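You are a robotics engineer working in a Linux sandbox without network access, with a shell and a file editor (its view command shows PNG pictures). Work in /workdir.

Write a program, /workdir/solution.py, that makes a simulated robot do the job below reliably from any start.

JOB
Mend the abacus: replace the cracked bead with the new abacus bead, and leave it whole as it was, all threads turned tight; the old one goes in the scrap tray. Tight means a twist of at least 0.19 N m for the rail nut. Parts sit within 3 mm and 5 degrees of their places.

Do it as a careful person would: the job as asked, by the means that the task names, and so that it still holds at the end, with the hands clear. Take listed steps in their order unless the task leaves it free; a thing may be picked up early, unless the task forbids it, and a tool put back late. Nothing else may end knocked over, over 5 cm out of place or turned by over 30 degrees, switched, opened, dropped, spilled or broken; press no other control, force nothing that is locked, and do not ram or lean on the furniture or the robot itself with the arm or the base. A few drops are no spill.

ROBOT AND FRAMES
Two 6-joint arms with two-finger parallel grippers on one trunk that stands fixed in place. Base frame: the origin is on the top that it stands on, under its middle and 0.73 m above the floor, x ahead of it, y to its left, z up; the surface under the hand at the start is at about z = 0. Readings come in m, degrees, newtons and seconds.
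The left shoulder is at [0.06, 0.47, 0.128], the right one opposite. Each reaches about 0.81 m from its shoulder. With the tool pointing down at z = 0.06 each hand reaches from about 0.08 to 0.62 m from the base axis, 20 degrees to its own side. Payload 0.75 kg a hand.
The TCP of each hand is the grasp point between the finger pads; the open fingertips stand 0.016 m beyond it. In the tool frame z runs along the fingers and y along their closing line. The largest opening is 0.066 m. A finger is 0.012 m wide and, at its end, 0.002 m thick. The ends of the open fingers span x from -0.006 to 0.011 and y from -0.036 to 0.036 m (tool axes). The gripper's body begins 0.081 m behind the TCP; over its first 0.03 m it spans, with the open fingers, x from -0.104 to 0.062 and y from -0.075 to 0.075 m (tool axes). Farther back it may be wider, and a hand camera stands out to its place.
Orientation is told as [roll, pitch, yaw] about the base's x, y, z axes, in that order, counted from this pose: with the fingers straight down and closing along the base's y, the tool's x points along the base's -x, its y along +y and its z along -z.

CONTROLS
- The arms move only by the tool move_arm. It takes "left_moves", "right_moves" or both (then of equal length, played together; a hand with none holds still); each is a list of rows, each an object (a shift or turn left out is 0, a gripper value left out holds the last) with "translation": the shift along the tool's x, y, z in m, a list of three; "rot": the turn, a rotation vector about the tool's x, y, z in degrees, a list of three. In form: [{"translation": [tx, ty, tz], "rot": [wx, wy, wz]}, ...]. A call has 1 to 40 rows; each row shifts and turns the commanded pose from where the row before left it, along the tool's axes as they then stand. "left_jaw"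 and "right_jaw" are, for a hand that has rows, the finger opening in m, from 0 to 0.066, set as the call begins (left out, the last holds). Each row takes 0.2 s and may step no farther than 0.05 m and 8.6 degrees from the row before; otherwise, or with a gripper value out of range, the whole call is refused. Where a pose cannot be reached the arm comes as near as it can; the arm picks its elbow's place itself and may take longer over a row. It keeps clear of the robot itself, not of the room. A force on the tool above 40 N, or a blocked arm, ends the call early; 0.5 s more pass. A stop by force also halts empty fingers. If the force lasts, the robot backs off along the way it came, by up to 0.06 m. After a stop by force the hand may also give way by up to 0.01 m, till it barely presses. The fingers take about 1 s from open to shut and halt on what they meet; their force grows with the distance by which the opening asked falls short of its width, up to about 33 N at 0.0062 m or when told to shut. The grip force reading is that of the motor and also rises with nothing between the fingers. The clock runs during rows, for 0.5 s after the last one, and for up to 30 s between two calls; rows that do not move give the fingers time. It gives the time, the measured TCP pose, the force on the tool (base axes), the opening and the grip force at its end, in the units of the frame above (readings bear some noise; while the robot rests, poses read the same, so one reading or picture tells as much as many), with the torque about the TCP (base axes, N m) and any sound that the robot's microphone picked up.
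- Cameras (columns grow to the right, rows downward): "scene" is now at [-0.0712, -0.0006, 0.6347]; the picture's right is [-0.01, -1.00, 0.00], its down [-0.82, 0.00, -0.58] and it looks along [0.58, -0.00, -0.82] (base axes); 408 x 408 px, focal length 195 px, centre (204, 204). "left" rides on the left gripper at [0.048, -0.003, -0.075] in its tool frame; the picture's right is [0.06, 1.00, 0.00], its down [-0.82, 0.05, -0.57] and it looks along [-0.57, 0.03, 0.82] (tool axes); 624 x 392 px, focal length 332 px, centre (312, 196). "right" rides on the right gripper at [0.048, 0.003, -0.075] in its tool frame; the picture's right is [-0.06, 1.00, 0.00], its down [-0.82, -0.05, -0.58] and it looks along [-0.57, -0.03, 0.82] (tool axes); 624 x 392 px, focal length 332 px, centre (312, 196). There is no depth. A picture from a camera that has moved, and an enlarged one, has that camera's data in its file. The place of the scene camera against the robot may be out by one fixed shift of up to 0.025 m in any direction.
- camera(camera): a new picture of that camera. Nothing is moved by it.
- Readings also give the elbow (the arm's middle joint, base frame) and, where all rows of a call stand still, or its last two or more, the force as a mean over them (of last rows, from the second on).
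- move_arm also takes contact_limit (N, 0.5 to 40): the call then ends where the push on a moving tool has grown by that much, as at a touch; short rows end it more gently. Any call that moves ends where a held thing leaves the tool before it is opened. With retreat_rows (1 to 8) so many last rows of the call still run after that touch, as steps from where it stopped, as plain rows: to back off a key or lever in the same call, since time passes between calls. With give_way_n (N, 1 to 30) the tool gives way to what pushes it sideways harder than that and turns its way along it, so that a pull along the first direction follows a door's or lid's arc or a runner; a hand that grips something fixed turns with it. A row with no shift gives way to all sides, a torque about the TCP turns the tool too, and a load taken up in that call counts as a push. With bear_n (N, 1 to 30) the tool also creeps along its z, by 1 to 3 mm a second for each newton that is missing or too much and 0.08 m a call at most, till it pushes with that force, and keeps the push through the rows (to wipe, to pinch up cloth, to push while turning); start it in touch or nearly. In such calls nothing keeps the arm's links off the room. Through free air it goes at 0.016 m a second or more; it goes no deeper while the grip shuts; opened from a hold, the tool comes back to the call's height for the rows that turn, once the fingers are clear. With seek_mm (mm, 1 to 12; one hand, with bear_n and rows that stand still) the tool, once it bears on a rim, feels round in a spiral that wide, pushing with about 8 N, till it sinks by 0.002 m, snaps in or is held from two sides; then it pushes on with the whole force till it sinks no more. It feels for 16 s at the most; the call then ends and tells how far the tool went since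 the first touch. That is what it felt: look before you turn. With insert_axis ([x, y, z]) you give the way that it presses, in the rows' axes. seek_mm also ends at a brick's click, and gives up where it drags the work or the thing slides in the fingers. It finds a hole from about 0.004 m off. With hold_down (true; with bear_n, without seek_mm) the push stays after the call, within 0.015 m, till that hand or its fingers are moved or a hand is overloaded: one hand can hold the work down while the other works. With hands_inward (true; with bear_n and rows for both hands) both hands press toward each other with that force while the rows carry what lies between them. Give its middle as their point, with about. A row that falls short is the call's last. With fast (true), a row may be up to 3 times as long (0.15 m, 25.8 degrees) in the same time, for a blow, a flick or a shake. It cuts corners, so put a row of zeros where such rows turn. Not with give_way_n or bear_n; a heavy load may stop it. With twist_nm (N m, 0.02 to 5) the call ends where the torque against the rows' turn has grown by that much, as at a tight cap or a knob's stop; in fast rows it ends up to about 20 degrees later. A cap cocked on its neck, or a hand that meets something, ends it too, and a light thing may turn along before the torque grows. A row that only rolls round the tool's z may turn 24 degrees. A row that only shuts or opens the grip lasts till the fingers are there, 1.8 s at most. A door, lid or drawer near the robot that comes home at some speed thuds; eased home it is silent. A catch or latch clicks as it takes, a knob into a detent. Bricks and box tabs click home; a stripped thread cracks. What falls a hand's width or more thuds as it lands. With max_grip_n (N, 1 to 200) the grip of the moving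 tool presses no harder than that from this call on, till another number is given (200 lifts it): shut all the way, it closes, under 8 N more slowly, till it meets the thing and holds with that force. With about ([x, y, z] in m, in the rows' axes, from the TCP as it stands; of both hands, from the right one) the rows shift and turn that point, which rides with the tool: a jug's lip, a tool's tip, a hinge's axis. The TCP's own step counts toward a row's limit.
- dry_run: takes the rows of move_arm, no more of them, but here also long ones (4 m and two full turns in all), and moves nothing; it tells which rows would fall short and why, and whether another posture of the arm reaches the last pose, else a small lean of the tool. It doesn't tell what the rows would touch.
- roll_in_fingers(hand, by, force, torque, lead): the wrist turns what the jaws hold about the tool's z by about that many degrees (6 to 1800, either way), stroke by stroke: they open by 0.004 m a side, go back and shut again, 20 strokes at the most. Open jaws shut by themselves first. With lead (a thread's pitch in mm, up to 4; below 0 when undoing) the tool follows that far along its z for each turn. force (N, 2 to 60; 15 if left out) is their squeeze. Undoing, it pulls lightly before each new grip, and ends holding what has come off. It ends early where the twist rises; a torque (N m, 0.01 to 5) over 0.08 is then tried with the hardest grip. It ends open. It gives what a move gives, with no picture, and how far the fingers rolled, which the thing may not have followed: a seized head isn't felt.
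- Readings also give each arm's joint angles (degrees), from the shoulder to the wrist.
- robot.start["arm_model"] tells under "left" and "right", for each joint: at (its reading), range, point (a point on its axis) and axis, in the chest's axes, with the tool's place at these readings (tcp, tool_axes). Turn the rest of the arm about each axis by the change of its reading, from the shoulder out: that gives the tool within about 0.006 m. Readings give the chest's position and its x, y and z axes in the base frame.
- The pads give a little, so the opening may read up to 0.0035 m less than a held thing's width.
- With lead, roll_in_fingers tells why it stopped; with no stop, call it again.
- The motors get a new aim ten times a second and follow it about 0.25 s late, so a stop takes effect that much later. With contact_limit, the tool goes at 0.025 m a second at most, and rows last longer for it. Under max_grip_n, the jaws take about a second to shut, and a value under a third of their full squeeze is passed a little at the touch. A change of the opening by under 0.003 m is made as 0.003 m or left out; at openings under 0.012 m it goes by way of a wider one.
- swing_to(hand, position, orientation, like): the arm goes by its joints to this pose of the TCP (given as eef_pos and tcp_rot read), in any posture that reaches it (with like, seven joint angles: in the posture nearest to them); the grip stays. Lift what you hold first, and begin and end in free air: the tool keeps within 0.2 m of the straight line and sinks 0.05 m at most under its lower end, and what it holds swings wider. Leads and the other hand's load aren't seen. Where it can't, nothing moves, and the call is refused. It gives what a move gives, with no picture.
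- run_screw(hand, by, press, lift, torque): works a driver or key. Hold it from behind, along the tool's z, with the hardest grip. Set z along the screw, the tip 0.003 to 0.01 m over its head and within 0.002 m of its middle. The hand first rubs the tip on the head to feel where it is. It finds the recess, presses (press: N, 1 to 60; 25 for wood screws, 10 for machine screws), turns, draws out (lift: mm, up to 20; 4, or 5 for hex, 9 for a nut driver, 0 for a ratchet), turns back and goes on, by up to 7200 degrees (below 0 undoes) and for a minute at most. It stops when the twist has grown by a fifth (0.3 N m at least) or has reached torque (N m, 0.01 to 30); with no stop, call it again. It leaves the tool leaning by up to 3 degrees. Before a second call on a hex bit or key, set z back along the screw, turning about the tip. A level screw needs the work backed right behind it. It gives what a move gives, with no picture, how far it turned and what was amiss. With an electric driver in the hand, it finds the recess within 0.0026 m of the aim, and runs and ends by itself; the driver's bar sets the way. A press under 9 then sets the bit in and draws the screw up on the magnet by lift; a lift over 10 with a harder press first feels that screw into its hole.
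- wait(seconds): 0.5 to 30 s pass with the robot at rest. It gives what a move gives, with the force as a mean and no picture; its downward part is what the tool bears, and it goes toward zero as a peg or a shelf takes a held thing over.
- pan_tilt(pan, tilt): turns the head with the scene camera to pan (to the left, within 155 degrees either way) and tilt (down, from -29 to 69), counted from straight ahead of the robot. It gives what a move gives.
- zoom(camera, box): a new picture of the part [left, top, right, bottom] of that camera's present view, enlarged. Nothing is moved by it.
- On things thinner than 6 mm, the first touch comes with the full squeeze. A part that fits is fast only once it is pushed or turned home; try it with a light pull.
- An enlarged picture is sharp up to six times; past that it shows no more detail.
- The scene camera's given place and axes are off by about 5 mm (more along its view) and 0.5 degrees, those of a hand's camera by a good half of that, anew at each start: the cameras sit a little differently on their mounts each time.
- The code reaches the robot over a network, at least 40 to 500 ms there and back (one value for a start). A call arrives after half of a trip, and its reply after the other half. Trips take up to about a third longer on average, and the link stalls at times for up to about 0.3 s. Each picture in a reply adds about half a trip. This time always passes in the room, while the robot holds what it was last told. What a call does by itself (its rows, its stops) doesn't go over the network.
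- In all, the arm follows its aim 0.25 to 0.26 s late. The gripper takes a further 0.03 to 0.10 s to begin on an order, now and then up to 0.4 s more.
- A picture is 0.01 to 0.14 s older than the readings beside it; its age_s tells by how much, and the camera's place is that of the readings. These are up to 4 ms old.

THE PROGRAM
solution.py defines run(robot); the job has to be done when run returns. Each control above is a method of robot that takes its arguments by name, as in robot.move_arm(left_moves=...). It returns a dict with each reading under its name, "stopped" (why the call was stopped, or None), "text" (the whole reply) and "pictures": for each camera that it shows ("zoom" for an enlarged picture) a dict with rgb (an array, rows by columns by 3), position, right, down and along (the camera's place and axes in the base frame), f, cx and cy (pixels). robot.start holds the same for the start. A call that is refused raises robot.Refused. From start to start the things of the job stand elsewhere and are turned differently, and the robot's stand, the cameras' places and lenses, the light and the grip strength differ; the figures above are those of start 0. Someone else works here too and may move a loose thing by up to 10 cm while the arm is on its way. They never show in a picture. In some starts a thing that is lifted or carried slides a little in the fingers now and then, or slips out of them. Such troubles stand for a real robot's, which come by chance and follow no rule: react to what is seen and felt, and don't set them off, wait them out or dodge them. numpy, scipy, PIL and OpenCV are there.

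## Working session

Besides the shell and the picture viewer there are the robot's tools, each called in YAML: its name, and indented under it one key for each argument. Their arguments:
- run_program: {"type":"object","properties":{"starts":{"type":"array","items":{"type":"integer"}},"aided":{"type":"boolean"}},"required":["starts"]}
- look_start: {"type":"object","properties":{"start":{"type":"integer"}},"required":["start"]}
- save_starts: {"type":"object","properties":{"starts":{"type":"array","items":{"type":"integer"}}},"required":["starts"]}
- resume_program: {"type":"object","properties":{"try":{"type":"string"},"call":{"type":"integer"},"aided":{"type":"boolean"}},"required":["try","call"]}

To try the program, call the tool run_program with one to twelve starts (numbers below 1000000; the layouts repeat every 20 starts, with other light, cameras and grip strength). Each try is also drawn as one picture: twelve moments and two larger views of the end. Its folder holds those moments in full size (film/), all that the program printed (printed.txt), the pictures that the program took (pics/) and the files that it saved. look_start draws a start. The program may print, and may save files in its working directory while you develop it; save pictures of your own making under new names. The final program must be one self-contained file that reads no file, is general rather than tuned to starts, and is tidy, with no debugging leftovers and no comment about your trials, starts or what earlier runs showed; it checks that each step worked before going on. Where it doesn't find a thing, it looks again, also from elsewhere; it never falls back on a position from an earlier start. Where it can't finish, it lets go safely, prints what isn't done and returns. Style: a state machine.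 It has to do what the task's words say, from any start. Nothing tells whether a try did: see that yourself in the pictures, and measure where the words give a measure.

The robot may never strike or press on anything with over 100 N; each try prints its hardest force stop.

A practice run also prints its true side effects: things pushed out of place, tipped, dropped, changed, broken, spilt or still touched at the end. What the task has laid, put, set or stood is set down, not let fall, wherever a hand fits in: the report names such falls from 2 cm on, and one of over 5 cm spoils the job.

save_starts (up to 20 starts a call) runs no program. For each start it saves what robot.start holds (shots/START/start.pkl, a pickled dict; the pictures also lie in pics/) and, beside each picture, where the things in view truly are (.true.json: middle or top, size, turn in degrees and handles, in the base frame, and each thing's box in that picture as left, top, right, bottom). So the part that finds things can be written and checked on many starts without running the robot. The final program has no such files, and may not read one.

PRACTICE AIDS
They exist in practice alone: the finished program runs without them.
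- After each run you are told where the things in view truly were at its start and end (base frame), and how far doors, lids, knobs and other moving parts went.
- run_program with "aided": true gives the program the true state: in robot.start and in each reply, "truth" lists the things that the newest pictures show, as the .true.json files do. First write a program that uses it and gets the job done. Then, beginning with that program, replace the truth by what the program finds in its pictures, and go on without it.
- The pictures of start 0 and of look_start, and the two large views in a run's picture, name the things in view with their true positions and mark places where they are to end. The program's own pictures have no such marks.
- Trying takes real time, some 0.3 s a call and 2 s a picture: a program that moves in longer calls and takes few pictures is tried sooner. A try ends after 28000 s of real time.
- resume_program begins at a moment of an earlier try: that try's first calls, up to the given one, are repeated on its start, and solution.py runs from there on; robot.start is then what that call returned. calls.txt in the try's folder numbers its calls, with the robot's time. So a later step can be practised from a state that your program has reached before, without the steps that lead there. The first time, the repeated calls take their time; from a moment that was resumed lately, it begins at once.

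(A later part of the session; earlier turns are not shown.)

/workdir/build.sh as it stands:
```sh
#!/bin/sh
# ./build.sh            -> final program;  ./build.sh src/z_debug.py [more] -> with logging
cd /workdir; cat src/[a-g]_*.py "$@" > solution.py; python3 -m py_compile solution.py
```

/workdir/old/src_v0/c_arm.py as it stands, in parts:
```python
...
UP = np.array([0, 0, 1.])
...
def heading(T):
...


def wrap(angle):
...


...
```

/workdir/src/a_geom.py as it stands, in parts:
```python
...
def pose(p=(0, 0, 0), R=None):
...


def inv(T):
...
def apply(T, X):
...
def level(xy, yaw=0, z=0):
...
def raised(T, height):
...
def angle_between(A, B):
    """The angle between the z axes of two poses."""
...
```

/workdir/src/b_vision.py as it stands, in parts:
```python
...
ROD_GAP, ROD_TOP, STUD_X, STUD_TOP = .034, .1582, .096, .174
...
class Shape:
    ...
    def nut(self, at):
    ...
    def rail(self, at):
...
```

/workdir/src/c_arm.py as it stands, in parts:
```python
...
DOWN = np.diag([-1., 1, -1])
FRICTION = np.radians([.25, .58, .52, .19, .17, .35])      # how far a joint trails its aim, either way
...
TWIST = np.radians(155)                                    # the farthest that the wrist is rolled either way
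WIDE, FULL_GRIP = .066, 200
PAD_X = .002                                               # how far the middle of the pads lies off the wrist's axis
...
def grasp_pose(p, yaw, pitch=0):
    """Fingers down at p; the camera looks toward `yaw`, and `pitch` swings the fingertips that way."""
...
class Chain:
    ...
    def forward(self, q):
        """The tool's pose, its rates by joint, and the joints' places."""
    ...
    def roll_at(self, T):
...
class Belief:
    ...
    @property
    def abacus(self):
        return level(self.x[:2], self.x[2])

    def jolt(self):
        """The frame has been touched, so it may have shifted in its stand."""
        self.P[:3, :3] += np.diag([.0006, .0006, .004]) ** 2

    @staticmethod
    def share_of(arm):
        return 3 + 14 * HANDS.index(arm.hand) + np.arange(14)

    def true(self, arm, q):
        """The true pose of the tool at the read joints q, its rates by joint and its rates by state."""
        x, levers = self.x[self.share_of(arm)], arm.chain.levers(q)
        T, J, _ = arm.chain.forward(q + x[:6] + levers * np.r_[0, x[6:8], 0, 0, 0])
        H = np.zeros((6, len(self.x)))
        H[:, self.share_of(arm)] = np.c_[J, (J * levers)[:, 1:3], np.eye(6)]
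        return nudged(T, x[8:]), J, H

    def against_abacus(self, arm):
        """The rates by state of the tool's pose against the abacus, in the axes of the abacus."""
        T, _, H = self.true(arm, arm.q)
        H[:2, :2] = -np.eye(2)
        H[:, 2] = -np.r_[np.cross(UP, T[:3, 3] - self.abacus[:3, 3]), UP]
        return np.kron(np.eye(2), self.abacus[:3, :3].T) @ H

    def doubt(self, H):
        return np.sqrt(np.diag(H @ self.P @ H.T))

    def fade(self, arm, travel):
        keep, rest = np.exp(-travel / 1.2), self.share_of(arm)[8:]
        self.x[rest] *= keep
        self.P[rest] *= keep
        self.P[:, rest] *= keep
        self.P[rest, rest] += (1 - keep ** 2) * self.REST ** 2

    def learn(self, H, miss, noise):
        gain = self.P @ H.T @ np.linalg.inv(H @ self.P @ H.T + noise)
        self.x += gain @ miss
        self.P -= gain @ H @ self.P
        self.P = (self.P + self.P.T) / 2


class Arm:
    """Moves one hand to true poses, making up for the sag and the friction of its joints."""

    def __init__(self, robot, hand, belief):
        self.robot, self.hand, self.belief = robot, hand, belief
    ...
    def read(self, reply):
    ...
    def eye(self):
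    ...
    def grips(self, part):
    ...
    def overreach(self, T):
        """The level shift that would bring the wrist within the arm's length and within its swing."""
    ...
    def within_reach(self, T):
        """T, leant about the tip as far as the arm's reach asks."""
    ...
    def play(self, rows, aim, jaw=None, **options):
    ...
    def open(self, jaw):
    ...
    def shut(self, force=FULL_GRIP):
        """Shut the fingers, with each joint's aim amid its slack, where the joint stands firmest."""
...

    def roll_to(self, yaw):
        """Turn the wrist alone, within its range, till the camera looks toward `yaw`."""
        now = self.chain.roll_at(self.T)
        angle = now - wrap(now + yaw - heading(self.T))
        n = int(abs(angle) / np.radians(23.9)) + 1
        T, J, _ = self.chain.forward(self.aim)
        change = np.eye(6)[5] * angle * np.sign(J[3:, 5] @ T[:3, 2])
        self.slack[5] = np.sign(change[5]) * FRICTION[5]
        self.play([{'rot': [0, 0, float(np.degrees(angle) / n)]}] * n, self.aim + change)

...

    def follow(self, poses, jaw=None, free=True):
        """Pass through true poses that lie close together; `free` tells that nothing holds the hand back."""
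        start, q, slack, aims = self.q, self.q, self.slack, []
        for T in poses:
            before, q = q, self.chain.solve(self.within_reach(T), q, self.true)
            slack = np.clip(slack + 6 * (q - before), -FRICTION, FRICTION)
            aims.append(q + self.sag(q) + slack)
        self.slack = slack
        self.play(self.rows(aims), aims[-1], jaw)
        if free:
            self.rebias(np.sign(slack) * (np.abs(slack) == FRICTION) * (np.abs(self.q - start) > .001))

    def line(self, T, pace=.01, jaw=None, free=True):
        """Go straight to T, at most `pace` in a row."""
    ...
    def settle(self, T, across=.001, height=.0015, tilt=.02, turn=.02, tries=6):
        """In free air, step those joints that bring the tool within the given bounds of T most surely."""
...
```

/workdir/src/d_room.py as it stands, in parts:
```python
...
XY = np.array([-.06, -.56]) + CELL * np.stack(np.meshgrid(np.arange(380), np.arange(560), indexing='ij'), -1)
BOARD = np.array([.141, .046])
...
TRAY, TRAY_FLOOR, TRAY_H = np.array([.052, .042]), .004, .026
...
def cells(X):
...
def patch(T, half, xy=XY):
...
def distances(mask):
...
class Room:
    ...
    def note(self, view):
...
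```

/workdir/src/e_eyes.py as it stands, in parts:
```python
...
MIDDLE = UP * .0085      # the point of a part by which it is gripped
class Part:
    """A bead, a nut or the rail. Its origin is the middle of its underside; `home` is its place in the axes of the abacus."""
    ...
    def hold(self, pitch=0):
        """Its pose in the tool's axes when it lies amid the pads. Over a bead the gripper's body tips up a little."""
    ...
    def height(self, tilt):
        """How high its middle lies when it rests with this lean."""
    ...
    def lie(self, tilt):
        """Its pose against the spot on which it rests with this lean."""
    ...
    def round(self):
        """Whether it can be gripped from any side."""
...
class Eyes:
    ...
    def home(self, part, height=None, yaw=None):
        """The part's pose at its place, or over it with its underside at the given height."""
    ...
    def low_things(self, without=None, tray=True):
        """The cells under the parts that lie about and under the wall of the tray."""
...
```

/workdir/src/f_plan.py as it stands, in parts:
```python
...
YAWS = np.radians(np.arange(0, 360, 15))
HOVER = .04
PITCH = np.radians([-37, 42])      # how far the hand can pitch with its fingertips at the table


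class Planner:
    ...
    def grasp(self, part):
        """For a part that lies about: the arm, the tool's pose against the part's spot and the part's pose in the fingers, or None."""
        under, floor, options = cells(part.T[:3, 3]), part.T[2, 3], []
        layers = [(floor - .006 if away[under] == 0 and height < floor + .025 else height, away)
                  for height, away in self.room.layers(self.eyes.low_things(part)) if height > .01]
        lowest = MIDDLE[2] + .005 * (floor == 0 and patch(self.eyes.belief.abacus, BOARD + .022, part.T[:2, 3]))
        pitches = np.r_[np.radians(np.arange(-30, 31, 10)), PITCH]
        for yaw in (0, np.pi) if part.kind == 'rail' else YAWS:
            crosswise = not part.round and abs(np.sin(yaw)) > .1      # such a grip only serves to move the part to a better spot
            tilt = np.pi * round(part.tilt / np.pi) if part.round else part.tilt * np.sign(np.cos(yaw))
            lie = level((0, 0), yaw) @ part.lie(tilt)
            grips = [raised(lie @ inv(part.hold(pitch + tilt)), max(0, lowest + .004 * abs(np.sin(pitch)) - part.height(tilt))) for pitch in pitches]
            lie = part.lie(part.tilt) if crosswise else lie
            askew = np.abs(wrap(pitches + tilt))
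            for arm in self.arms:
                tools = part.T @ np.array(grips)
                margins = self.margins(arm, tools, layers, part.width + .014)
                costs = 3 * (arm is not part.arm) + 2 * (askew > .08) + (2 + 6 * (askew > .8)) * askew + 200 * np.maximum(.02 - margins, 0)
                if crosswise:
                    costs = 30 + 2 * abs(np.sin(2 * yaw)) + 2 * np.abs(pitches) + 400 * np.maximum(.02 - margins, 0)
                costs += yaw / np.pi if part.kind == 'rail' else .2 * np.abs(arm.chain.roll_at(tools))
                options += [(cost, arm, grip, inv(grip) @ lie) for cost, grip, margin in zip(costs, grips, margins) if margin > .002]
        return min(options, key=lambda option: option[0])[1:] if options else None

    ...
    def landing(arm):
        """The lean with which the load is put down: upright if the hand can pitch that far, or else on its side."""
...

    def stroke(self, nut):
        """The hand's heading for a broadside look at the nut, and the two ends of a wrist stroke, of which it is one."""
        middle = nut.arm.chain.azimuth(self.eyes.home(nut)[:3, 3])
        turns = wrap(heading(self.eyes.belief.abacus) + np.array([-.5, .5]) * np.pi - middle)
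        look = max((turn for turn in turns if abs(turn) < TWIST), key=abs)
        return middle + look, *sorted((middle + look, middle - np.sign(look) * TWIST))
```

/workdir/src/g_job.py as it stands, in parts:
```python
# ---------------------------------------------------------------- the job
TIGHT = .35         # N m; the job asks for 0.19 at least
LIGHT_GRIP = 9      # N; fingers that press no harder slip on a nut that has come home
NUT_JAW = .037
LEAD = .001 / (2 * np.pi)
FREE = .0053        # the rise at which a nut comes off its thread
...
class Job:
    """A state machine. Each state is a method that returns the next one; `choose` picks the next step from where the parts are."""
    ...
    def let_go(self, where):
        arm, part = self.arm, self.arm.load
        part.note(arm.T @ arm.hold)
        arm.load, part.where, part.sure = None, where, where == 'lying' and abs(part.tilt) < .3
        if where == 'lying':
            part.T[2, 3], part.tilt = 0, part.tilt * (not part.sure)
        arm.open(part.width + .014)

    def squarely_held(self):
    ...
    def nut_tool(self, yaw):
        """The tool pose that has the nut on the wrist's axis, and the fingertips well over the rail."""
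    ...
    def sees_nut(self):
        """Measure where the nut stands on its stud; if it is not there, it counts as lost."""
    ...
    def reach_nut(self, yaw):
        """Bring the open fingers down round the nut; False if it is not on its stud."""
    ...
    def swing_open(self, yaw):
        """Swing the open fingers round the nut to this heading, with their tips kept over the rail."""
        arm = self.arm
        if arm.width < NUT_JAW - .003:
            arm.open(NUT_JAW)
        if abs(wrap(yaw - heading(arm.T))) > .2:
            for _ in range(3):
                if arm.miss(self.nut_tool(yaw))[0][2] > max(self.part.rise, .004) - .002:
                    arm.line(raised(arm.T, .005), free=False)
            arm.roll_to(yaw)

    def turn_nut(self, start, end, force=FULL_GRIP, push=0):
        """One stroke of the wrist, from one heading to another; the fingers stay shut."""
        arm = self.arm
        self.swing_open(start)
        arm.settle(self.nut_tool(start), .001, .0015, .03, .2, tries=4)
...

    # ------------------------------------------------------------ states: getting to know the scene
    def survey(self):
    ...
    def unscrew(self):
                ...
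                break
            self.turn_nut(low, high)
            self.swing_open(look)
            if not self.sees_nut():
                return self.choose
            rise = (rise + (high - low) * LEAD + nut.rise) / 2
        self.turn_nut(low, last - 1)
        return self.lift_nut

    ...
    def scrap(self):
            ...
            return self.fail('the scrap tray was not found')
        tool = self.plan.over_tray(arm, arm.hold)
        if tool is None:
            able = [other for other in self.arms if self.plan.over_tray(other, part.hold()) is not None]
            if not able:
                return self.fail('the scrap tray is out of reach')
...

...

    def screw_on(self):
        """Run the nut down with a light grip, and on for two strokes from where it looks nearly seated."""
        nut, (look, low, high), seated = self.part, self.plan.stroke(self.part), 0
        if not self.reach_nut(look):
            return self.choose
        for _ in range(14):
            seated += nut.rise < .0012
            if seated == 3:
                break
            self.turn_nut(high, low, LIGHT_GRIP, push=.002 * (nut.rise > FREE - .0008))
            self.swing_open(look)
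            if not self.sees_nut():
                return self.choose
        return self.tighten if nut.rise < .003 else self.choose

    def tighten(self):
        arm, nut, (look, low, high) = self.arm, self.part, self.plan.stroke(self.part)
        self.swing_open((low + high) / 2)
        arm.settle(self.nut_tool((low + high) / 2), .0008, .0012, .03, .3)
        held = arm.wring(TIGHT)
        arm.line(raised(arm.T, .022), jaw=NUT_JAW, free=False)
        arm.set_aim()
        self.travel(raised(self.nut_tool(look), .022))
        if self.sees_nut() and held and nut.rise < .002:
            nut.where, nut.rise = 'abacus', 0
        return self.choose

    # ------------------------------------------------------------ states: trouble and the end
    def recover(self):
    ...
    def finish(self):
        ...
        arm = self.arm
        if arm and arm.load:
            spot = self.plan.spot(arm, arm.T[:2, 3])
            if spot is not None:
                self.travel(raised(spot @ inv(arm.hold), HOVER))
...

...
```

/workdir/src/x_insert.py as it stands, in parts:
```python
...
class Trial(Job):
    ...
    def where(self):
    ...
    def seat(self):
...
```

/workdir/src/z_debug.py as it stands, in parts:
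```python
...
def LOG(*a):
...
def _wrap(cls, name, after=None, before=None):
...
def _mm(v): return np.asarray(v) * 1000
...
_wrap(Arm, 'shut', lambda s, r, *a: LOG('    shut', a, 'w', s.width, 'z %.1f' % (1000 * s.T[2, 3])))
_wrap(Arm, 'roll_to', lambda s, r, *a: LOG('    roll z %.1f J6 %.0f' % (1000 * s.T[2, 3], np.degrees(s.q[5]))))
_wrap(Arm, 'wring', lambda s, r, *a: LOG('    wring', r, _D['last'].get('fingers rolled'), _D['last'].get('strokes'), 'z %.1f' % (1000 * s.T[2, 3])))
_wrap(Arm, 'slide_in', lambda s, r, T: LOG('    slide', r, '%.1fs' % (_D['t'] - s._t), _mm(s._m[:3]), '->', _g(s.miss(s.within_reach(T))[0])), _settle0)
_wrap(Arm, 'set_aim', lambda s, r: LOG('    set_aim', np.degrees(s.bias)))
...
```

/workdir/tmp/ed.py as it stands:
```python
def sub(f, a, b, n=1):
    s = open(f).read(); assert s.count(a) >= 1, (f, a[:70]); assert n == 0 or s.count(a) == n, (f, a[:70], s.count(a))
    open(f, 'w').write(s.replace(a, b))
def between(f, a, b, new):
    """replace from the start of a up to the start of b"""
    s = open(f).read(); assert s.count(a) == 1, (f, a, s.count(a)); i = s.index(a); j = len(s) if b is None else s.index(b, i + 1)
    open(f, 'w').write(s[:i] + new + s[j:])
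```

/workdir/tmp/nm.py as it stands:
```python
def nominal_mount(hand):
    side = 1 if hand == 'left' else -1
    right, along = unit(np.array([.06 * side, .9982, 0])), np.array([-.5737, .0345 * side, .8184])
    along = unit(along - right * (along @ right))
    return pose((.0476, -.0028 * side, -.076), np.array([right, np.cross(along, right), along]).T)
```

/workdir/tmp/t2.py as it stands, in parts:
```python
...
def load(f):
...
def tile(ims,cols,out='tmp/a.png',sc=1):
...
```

```bash
cd /workdir && for s in 4 27; do echo == $s; grep -n "STOP" runs/018_start$s/log.txt | cut -c1-150; done; n=$(grep -n "left the tool" runs/018_start4/log.txt | head -1 | cut -d: -f1); sed -n "$((n-14)),$((n+6))p" runs/018_start4/log.txt | grep -v "  fit \|  like " | cut -c1-220;  n=$(grep -n "left the tool" runs/018_start27/log.txt | head -1 | cut -d: -f1); sed -n "$((n-14)),$((n+6))p" runs/018_start27/log.txt | grep -v "  fit \|  like " | cut -c1-220
```

```text
== 4
73:  97.9    STOP stopped in row 3 (right hand): the held thing left the tool; the commanded pose is now the measured one w 0.0
140: 195.2    STOP stopped in row 12 (left hand): the torque grew by the amount asked; the commanded pose is now the measured one w 0.0243
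== 27
78:  99.1    STOP stopped in row 8 (left hand): the torque grew by the amount asked; the commanded pose is now the measured one w 0.0238
141: 186.6    STOP stopped in row 1 (left hand): the held thing left the tool; the commanded pose is now the measured one w 0.0
165: 219.6    STOP stopped in row 10 (left hand): the torque grew by the amount asked; the commanded pose is now the measured one w 0.0227
  87.2     sight True [286.93   1.86] 89.60
  87.2     stud True [-0.06  0.51 -1.11]
  87.2     settle True 0.0s [-1.98  0.21  0.24] -> [-1.98  0.21  0.24] [ 0.21 -0.02 -0.14]
  89.6     line [286. -94. 184.] miss [ 0.53 -0.88  0.14] [-0.23  0.07 -0.12]
  89.6     sight True [287.1    1.81] 89.56
  89.6     stud True [-0.11  0.34 -0.87]
  93.4     roll z 184.1 J6 154
  94.3     settle True 0.9s [ 2.52 -0.7   0.37] -> [ 0.83 -0.47  0.21] [-0.18  0.54 -0.21]
  96.0     shut (200,) w 0.023 z 184.4
  97.9    STOP stopped in row 3 (right hand): the held thing left the tool; the commanded pose is now the measured one w 0.0
  97.9 RECOVER near rail nut right
 103.2     line [275. -88. 215.] miss [-0.12 -0.62 -1.69] [-0.22  0.22  0.  ]
 104.2     set_aim [0. 0. 0. 0. 0. 0.]
 107.5    travel right [ 250. -420.  320.] yaw 17 lean 0 top 320 miss [2.39 1.23 0.16]
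 110.8    travel left [247. 163. 283.] yaw -75 lean 23 top 315 miss [-3.71  0.45  0.6 ]
 151.8     settle True 0.9s [-0.93  0.17 -3.97] -> [-0.26  0.84  0.65] [ 0.39 -0.13 -0.09]
 154.4 CURVE free 5:-0.00(0.4,-0.2) 11:-0.04(0.6,-0.3) 17:-0.05(1.0,-0.3)
 156.1     shut () w 0.0227 z 185.2
 169.3 CURVE A 12:-0.03(0.6,-0.4) 23:-0.07(1.6,-1.2) 35:-0.08(2.3,-1.3) 47:-0.09(2.5,-0.9) 59:-0.08(2.5,-0.9) 72:-0.05(1.8,-0.8) 84:-0.08(1.1,-0.0) 95:-0.05(1.7,-1.5) 107:-0.08(1.7,-1.5) 119:-0.04(1.6,-1.4) 132:-0.10(1.8
 171.8     roll z 187.5 J6 41
 174.3     settle False 2.5s [-0.46  0.76 -3.06] -> [-0.49  1.54 -6.28] [0.87 0.28 0.43]
 174.3     sight True [339.53 100.45] 270.04
 174.3     stud True [ 0.26  0.22 -1.12]
 174.3 CURVE rise -1.1
 175.8     settle False 1.5s [-1.75  1.75 -6.23] -> [ 0.7  -1.32  6.46] [  0.02  -1.42 -22.1 ]
 177.4     shut () w 0.0238 z 181.0
 186.6    STOP stopped in row 1 (left hand): the held thing left the tool; the commanded pose is now the measured one w 0.0
 186.6 RECOVER far rail nut left
 192.2     line [324.  -3. 210.] miss [ -0.48  -0.44 -15.6 ] [ 1.31  0.92 -0.04]
 193.1     set_aim [0. 0. 0. 0. 0. 0.]
 199.9    travel left [340.   4. 206.] yaw -180 lean 5 top 227 miss [ 2.27 -1.72 -0.01]
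 199.9     sight True [339.67 100.83] 270.13
```

```bash
cd /workdir && cat > tmp/e1.py <<'EOF'
exec(open('tmp/ed.py').read())
f = 'src/c_arm.py'
between(f, "    def roll_to(self, yaw):", "    def follow(self", '''    def roll_toward(self, yaw):
        """The turn of the wrist, within its range, after which the camera looks toward `yaw`."""
        now = self.chain.roll_at(self.T)
        return now - wrap(now + yaw - heading(self.T))

    def roll(self, angle):
        """Turn the wrist alone; a positive angle runs a nut down."""
        n = int(abs(angle) / LONG_ROLL - 1e-6) + 1
        T, J, _ = self.chain.forward(self.aim)
        change = np.eye(6)[5] * angle * np.sign(J[3:, 5] @ T[:3, 2])
        self.slack[5] = np.sign(change[5]) * FRICTION[5]
        self.play([{'rot': [0, 0, float(np.degrees(angle) / n)]}] * n, self.aim + change)

    def wring(self, angle, torque):
        """Roll in short steps till the twist reaches the torque or the fingers stray; returns the greatest twist."""
        start, most = self.T, 0
        while angle > .05 and most < torque and np.hypot(*(self.T - start)[:2, 3]) < .005:
            stride = min(angle, LONG_ROLL if most < torque / 3 else LONG_ROLL / 2)
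            self.roll(stride)
            angle, most = angle - stride, max(most, -self.twist)
        return most

''')
sub(f, "WIDE, FULL_GRIP = .066, 200", "LONG_ROLL = np.radians(23.9)                               # the most that the wrist rolls in one row\nWIDE, FULL_GRIP = .066, 200")
f = 'src/g_job.py'
sub(f, "TIGHT = .35         # N m; the job asks for 0.19 at least\nLIGHT_GRIP = 9      # N; fingers that press no harder slip on a nut that has come home",
       "TIGHT = .36         # N m; the job asks for 0.19 at least, and the wrist's friction adds to the reading\nLIGHT_GRIP = 9      # N; leaves a loose nut free to find its thread")
sub(f, "            arm.roll_to(yaw)\n", "            arm.roll(arm.roll_toward(yaw))\n")
between(f, "    def turn_nut(self", "    # ------------------------------------------------------------ states: getting", '''    def grip_nut(self, yaw, force=FULL_GRIP):
        """Shut the fingers at this heading; True if it is the nut that they hold."""
        arm = self.arm
        self.swing_open(yaw)
        arm.settle(self.nut_tool(yaw), .001, .0015, .03, .2, tries=4)
        arm.shut(force)
        arm.hold = self.part.hold()
        return arm.grips(self.part)

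    def turn_nut(self, start, end, force=FULL_GRIP, push=0):
        """One stroke of the wrist, from one heading to another; the fingers stay shut. False if they missed the nut."""
        arm = self.arm
        if not self.grip_nut(start, force):
            return False
        if push:
            arm.line(raised(arm.T, -push), free=False)
        arm.roll(arm.roll_toward(end))
        return True

''')
sub(f, """            self.turn_nut(low, high)
            self.swing_open(look)
            if not self.sees_nut():
                return self.choose
            rise = (rise + (high - low) * LEAD + nut.rise) / 2
""", """            rise += self.turn_nut(low, high) * (high - low) * LEAD
            self.swing_open(look)
            if not self.sees_nut():
                return self.choose
            rise = (rise + nut.rise) / 2
""")
between(f, "    def screw_on(self):", "    # ------------------------------------------------------------ states: trouble", '''    def screw_on(self):
        """Run the nut down with a light grip till it is about a turn from its seat."""
        nut, (look, low, high) = self.part, self.plan.stroke(self.part)
        if not self.reach_nut(look):
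            return self.choose
        for _ in range(10):
            if nut.rise < .001:
                return self.tighten
            self.turn_nut(high, low, LIGHT_GRIP, push=.002 * (nut.rise > FREE - .0008))
            self.swing_open(look)
            if not self.sees_nut():
                break
        return self.choose

    def tighten(self):
        """Turn the nut on with the hardest grip till it holds against the twist, and see that it sits on the rail."""
        arm, nut, (look, low, high) = self.arm, self.part, self.plan.stroke(self.part)
        for _ in range(4):
            twist = arm.wring(arm.roll_toward(low), TIGHT) if self.grip_nut(high) else 0
            self.swing_open(look)
            if not self.sees_nut() or nut.rise > .002:
                break
            if twist > .85 * TIGHT:
                nut.where, nut.rise = 'abacus', 0
                break
        return self.choose

''')
sub(f, "where == 'lying' and abs(part.tilt) < .3", "where == 'lying' and abs(part.tilt) < STEADY")
sub(f, """        tool = self.plan.over_tray(arm, arm.hold)
        if tool is None:
            able = [other for other in self.arms if self.plan.over_tray(other, part.hold()) is not None]
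""", """        tool = self.plan.over_tray(arm, part, arm.hold)
        if tool is None:
            able = [other for other in self.arms if self.plan.over_tray(other, part, part.hold()) is not None]
""")
sub(f, """        if arm and arm.load:
            spot = self.plan.spot""", """        if arm and arm.load:
            arm.load.arm = arm
            spot = self.plan.spot""")
f = 'src/f_plan.py'
sub(f, "PITCH = np.radians([-37, 42])      # how far the hand can pitch with its fingertips at the table\n",
       "PITCH = np.radians([-37, 42])      # how far the hand can pitch with its fingertips at the table\nSTEADY = .45                       # a part that is let go with less lean than this stands upright\n")
sub(f, """                costs = 3 * (arm is not part.arm) + 2 * (askew > .08) + (2 + 6 * (askew > .8)) * askew + 200 * np.maximum(.02 - margins, 0)
""", """                costs = 7 * (arm is not part.arm) + 2 * (askew > .08) + (2 + 6 * (askew > .8)) * askew
                costs += 200 * np.maximum(.02 - margins, 0) + 800 * np.maximum(.008 - margins, 0)
""")
between(f, "    @staticmethod\n    def landing(arm)", "    def stroke(self", '''    @staticmethod
    def landings(arm):
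        """The leans with which the load may be put down: upright if the hand can pitch that far, or else on its side."""
        if arm.crosswise:
            return [arm.load.tilt]
        askew = np.arctan2(-arm.hold[0, 2], -arm.hold[2, 2])
        tilt = askew - np.clip(askew, *PITCH)
        if abs(tilt) > STEADY:
            return [askew - np.clip(askew - np.sign(askew) * np.pi / 2, *PITCH)]
        return [tilt] + [lean for lean in (-.3, .3) if arm is not arm.load.arm and PITCH[0] < askew - lean < PITCH[1]]

    def spot(self, arm, goal):
        """A pose on the bare table for the arm's load, as near the goal as may be, from which the part's own arm can take it."""
        part, low, turns = arm.load, self.eyes.low_things(), YAWS[::2]
        layers, free = self.room.layers(low), distances(low | ~self.room.bare | patch(self.eyes.belief.abacus, BOARD))
        places = XY[::8, ::8][free[::8, ::8] > .035]
        spots = np.tile([level((0, 0), yaw) for yaw in turns], (len(places), 1, 1))
        spots[:, :2, 3] = places.repeat(len(turns), 0)

        def cramp(user, grip):
            """What it costs to have a hand in this pose against each spot."""
            margins = self.margins(user, spots @ grip, layers, part.width + .016)
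            return np.where(margins > .01, 9 * np.maximum(.03 - margins, 0), np.inf)

        tilts = self.landings(arm)
        puts = np.array([cramp(arm, part.lie(tilt) @ inv(arm.hold)) + .06 * (tilt != tilts[0]) for tilt in tilts])
        tilts = np.take(tilts, puts.argmin(0))
        if len(spots) and abs(tilts[0]) > 1:
            takes = cramp(arm, part.lie(tilts[0]) @ inv(part.hold(tilts[0] + PITCH[int(tilts[0] < 0)])))
        else:
            pitches = [0] + [-.35, .35, *PITCH] * (arm is not part.arm)
            takes = np.min([cramp(part.arm, inv(part.hold(pitch))) + .15 * (pitch != 0) for pitch in pitches], 0)
            if part.kind != 'rail':
                takes = takes.reshape(-1, len(turns)).min(1).repeat(len(turns))
        around = free[cells(np.einsum('mij,nj->mni', spots[:, :3, :3], part.spine) + spots[:, None, :3, 3])].min(1)
        spans = {user: np.linalg.norm(spots[:, :3, 3] - user.chain.shoulder, axis=1) for user in self.arms}
        shared = np.max(list(spans.values()), 0) < .65      # kept free for passing a part from arm to arm
        costs = puts.min(0) + takes + np.linalg.norm(spots[:, :2, 3] - goal, axis=1) + 5 * np.maximum(.055 - around, 0)
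        costs += .04 * (spans[arm] > .56) + .04 * (spans[part.arm] > .56) + .12 * shared * (arm is part.arm)
        costs += .02 * np.abs(arm.chain.roll_at(spots @ inv(arm.hold)) - arm.chain.roll_at(arm.T))
        usable = np.flatnonzero(np.isfinite(costs) & (around > .03))
        best = usable[costs[usable].argmin()] if len(usable) else None
        return None if best is None else spots[best] @ part.lie(tilts[best])

    def over_tray(self, arm, part, hold):
        """The tool pose that lays a part, held like this, in the middle of the tray, or None."""
        middle = UP * (TRAY_FLOOR + .002 + part.height(angle_between(hold, pose(R=DOWN))))
        tools = [arm.within_reach(self.eyes.tray @ grasp_pose(middle, yaw) @ pose(-apply(hold, MIDDLE))) for yaw in YAWS]
        margins = self.margins(arm, tools, self.room.layers(self.eyes.low_things(tray=False)), .04)
        leans = np.array([np.arccos(min(1, -T[2, 2])) for T in tools])
        costs = 3 * leans + 300 * np.maximum(.02 - margins, 0) + .5 * np.abs(np.cos(YAWS)) + .1 * np.abs(arm.chain.roll_at(np.array(tools)))
        usable = np.flatnonzero((margins > .004) & (leans < .4))
        return tools[usable[costs[usable].argmin()]] if len(usable) else None

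''')
f = 'src/z_debug.py'
between(f, "_wrap(Arm, 'roll_to'", "_wrap(Arm, 'slide_in'", """_wrap(Arm, 'roll', lambda s, r, a: LOG('    roll %.0f z %.1f J6 %.0f tw %.2f' % (np.degrees(a), 1000 * s.T[2, 3], np.degrees(s.q[5]), s.twist)))
_wrap(Arm, 'wring', lambda s, r, *a: LOG('    wring %.2f' % r, 'w', s.width, _mm((s.T - s._T0)[:3, 3])), lambda s, *a: setattr(s, '_T0', s.T))
""")
EOF
python3 tmp/e1.py && ./build.sh src/z_debug.py && head -30 tmp/t2.py && python3 tmp/plan.py 1 6
```

```text
import pickle,glob,json,time,sys
exec(''.join(open(f).read() for f in sorted(glob.glob('src/[a-g]_*.py')))+open('tmp/nm.py').read())
from PIL import Image
np.set_printoptions(precision=3,suppress=True,linewidth=200)
def load(f):
    c=json.load(open(f[:-4]+'.json')); c['rgb']=np.array(Image.open(f).convert('RGB')); return c
def tile(ims,cols,out='tmp/a.png',sc=1):
    ims=[cv2.resize(np.ascontiguousarray(i),None,fx=sc,fy=sc,interpolation=cv2.INTER_AREA) for i in ims]
    h=max(i.shape[0] for i in ims); w=max(i.shape[1] for i in ims); W=np.zeros((h*((len(ims)+cols-1)//cols),w*cols,3),np.uint8)
    for k,i in enumerate(ims): W[k//cols*h:k//cols*h+i.shape[0],k%cols*w:k%cols*w+i.shape[1]]=i
    Image.fromarray(W).save(out)
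0 [-154.   24.] ok ['nut 0', 'l p30', 'down 0', 'l p0'] 0.5s
0 [65. 63.] nograsp ['nut 0'] 0.1s
0 [-26.  41.] nograsp ['bead 0'] 0.1s
0 [-99.  42.] nograsp ['nut 0'] 0.1s
0 [114. -55.] ok ['nut 0', 'l p20', 'down 0', 'l p0'] 0.6s
0 [ 132. -190.] ok ['bead 90', 'l p35', 'down 13', 'l p2'] 0.6s
3 [-244.   15.] ok ['nut 90', 'l p10', 'down 90', 'l p37', 'down 11', 'l p0'] 1.1s
3 [ 51. 143.] ok ['nut 90', 'l p20', 'down 90', 'l p42', 'down -11', 'l p0'] 1.0s
3 [ 48. -86.] nograsp ['bead 90'] 0.1s
3 [-158.   42.] ok ['nut 90', 'l p30', 'down 90', 'l p42', 'down -11', 'l p0'] 1.2s
3 [ 45. -57.] nograsp ['nut 90'] 0.1s
3 [-64. -75.] nograsp ['bead 0'] 0.1s
4 [-74. -87.] ok ['nut 180', 'l p10', 'down 128', 'l p37', 'down 11', 'l p0'] 1.0s
4 [174. -69.] ok ['nut 0', 'r p0', 'down 0', 'l p20', 'down 0', 'l p0'] 2.2s
4 [115.  53.] ok ['bead 90', 'r p44', 'down -9', 'l p2'] 1.2s
4 [-114.   53.] nograsp ['nut 0'] 0.1s
4 [200. -24.] ok ['nut 90', 'r p0', 'down 90', 'r p42', 'down -11', 'l p0'] 2.0s
4 [-14.  54.] ok ['bead 90', 'r p35', 'down 90', 'r p44', 'down -9', 'l p2'] 1.9s
12 [-158.  -84.] ok ['nut 180', 'l p37', 'down 101', 'l p37', 'down 11', 'l p0'] 1.0s
12 [ 106. -158.] ok ['nut 180', 'r p37', 'down 101', 'r p42', 'down -11', 'l p0'] 2.0s
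12 [ -23. -100.] ok ['bead 0', 'l p12', 'down 0', 'l p2'] 0.6s
12 [-143.   -9.] ok ['nut 90', 'l p30', 'down 90', 'l p42', 'down -11', 'l p0'] 1.0s
12 [157.  27.] ok ['nut 180', 'r p30', 'down 108', 'r p42', 'down -11', 'l p0'] 1.9s
12 [-2. 60.] ok ['bead 90', 'l p35', 'down 90', 'l p35', 'down 13', 'l p2'] 1.0s
Counter({'ok': 17, 'nograsp': 7})
```

```bash
cd /workdir && cat > tmp/plan2.py <<'EOF'
exec(open('tmp/t2.py').read())
import re
class R:
    class Refused(Exception): pass
    def __init__(s, n): s.start = pickle.load(open(f'shots/{n}/start.pkl','rb'))
NEW = {0:(.196,-.002),3:(.264,.007),4:(.13,-.023),5:(.248,.188),6:(.328,.257),7:(.434,-.113),8:(.305,-.063),9:(.37,-.146),12:(.14,-.198),13:(.265,-.086),14:(.099,-.097),18:(.444,.142)}
for n in map(int, sys.argv[1:]):
    job = Job(R(n)); d = f'runs/017_start{n}/'
    job.belief.x[:] = pickle.load(open(d + 'log.pkl', 'rb'))[1]
    im = cv2.imread(d + 'room.png')[::-1, ::-1]; job.room.bare, job.room.taken = im[..., 0] > 0, im[..., 1] > 0
    eyes, plan = job.eyes, job.plan
    tr = [float(x) for x in re.findall(r'tray \[ *([-\d.]+) +([-\d.]+) *\]', open(d + 'log.txt').read())[0]]
    eyes.tray = level(np.array(tr) / 1000)
    w = min(job.arms, key=lambda arm: np.linalg.norm(job.belief.abacus[:3,3] - arm.chain.shoulder))
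    old = eyes.beads[0, 1]; cr, new = Part('cracked', 'cracked', old.home), Part('bead', 'new', old.home, 'lying'); new.T = level(NEW[n])
    eyes.parts = [p for p in eyes.parts if p is not old] + [cr, new]
    for p in eyes.parts: p.arm = w
    for nut in eyes.nuts:
        T = eyes.home(nut, STUD_TOP) @ inv(nut.hold())
        nut.arm = min(job.arms, key=lambda arm: np.linalg.norm(arm.overreach(T)) + .008 * (arm is not w))
    out = []; t = time.time()
    def down(arm, part, goal):
        spot = plan.spot(arm, goal); arm.load = None
        if spot is None: out.append('NOSPOT'); return False
        part.note(spot); part.where = 'lying'; part.T[2, 3] = 0; out.append('%s %s t%.0f' % (part.name[:4], (part.T[:2, 3] * 1000).round().astype(int), np.degrees(part.tilt))); part.tilt = 0
        return True
    def up(part):
        g = plan.grasp(part)
        if g is None: out.append('NOGRASP'); return None
        arm, grip, hold = g; arm.load, arm.hold, part.where = part, hold, 'hand'; job.arm = arm
        out.append('^%s %s p%.0f' % (part.name[:4], arm.hand[0], np.degrees(np.arccos(-(part.T @ grip)[2,2])))); return arm
    for part in [*eyes.nuts, eyes.rail, eyes.beads[0, 3], eyes.beads[0, 2]]:
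        arm = part.arm; arm.load, arm.hold, part.where = part, part.hold(), 'hand'
        down(arm, part, eyes.home(part)[:2, 3])
    arm = w; arm.load, arm.hold, cr.where = cr, cr.hold(), 'hand'
    for _ in range(4):
        if plan.over_tray(arm, cr, arm.hold) is not None: out.append('TRAY ' + arm.hand); break
        cr.arm = [o for o in job.arms if plan.over_tray(o, cr, cr.hold()) is not None][0]
        if not down(arm, cr, eyes.tray[:2, 3]): break
        arm = up(cr)
        if not arm: break
    for a in job.arms: a.load = None
    cr.where = 'tray'
    for part in [new, eyes.beads[0, 2], eyes.beads[0, 3], eyes.rail, *eyes.nuts]:
        for _ in range(4):
            arm = up(part)
            if not arm: break
            if arm is part.arm and job.squarely_held(): arm.load = None; part.where = 'abacus'; break
            if not down(arm, part, eyes.home(part)[:2, 3]): break
    print(n, (job.belief.x[:2] * 1000).round(), tr, '%.0fs' % (time.time() - t), ' | '.join(out))
EOF
python3 tmp/plan2.py 0 3 4 6 7 8 9 12 13 14 18
```

```text
0 [340. 103.] [321.36, -206.45] 4s near [372 304] t0 | far  [212 160] t0 | rail [196 256] t0 | bead [308 368] t0 | bead [212  80] t0 | crac [244 -80] t0 | ^crac r p2 | TRAY right | ^new l p2 | ^bead l p2 | ^bead l p2 | ^rail l p0 | ^near l p0 | ^far  l p0
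3 [191. 148.] [259.74, -82.83] 3s near [308 176] t0 | far  [340 112] t0 | rail [436 112] t0 | bead [340 256] t0 | bead [340  16] t0 | TRAY left | ^new l p18 | new [308 432] t0 | ^new l p2 | ^bead l p2 | ^bead l p2 | ^rail l p0 | ^near l p0 | ^far  l p0
4 [286.   2.] [374.32, -192.95] 5s near [ 260 -224] t0 | far  [308 208] t0 | rail [180 160] t0 | bead [388 208] t0 | bead [132 224] t0 | crac [180 -64] t0 | ^crac r p2 | TRAY right | ^new l p22 | new [308 288] t0 | ^new l p2 | ^bead l p2 | ^bead l p2 | ^rail l p0 | ^near r p0 | ^far  l p0
6 [239.  99.] [274.77, -139.89] 2s near [244 320] t0 | far  [132 224] t0 | rail [308 416] t0 | bead [372 -16] t0 | bead [180 288] t0 | TRAY left | ^new l p28 | new [372 544] t0 | ^new l p2 | ^bead l p2 | ^bead l p2 | ^rail l p0 | ^near l p0 | ^far  l p0
7 [338. 100.] [288.78, -154.37] 4s near [244 288] t0 | far  [212 160] t0 | rail [132 208] t0 | bead [212 224] t0 | bead [212  80] t0 | TRAY left | ^new r p2 | new [212   0] t0 | ^new l p2 | ^bead l p2 | ^bead l p2 | ^rail l p0 | ^near l p0 | ^far  l p0
8 [238.  99.] [123.4, -125.02] 4s near [260 304] t0 | far  [420  64] t0 | rail [132 240] t0 | bead [276 368] t0 | bead [468  48] t0 | crac [ 244 -144] t-17 | ^crac r p2 | TRAY right | ^new l p2 | ^bead l p2 | ^bead l p2 | ^rail l p0 | ^near l p0 | ^far  l p0
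9 [281.  -1.] [286.49, -288.45] 3s near [ 196 -192] t0 | far  [228 224] t0 | rail [ 468 -112] t0 | bead [ 388 -224] t0 | bead [ 132 -224] t0 | TRAY right | ^new r p2 | ^bead r p2 | ^bead r p2 | ^rail r p0 | ^near r p0 | ^far  l p0
12 [242.  48.] [304.45, -167.86] 5s near [244 272] t0 | far  [ 212 -240] t0 | rail [132 208] t0 | bead [324 272] t0 | bead [292 352] t0 | crac [340 112] t0 | ^crac r p35 | TRAY right | ^new l p32 | new [340 416] t0 | ^new l p2 | ^bead l p2 | ^bead l p2 | ^rail l p0 | ^near l p0 | ^far  r p0
13 [304. 144.] [363.86, -177.57] 4s near [292 352] t0 | far  [468 112] t0 | rail [180 160] t0 | bead [436  48] t0 | bead [292 416] t0 | crac [356 -64] t-17 | ^crac r p2 | TRAY right | ^new l p12 | new [228 -48] t0 | ^new l p2 | ^bead l p2 | ^bead l p2 | ^rail l p0 | ^near l p0 | ^far  l p0
14 [189. 101.] [334.01, -96.56] 3s near [244 304] t0 | far  [324 128] t0 | rail [420  64] t0 | bead [308 192] t0 | bead [276 368] t0 | TRAY left | ^new r p22 | new [388   0] t0 | ^new l p2 | ^bead l p2 | ^bead l p2 | ^rail l p0 | ^near l p0 | ^far  l p0
18 [293. 150.] [393.01, -80.63] 2s near [164 240] t0 | far  [164 160] t0 | rail [516 192] t0 | bead [276 352] t0 | bead [468  64] t0 | TRAY left | ^new l p2 | ^bead l p2 | ^bead l p2 | ^rail l p0 | ^near l p0 | ^far  l p0
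```

```bash
cd /workdir && ./build.sh src/z_debug.py
```

```text
(no output)
```

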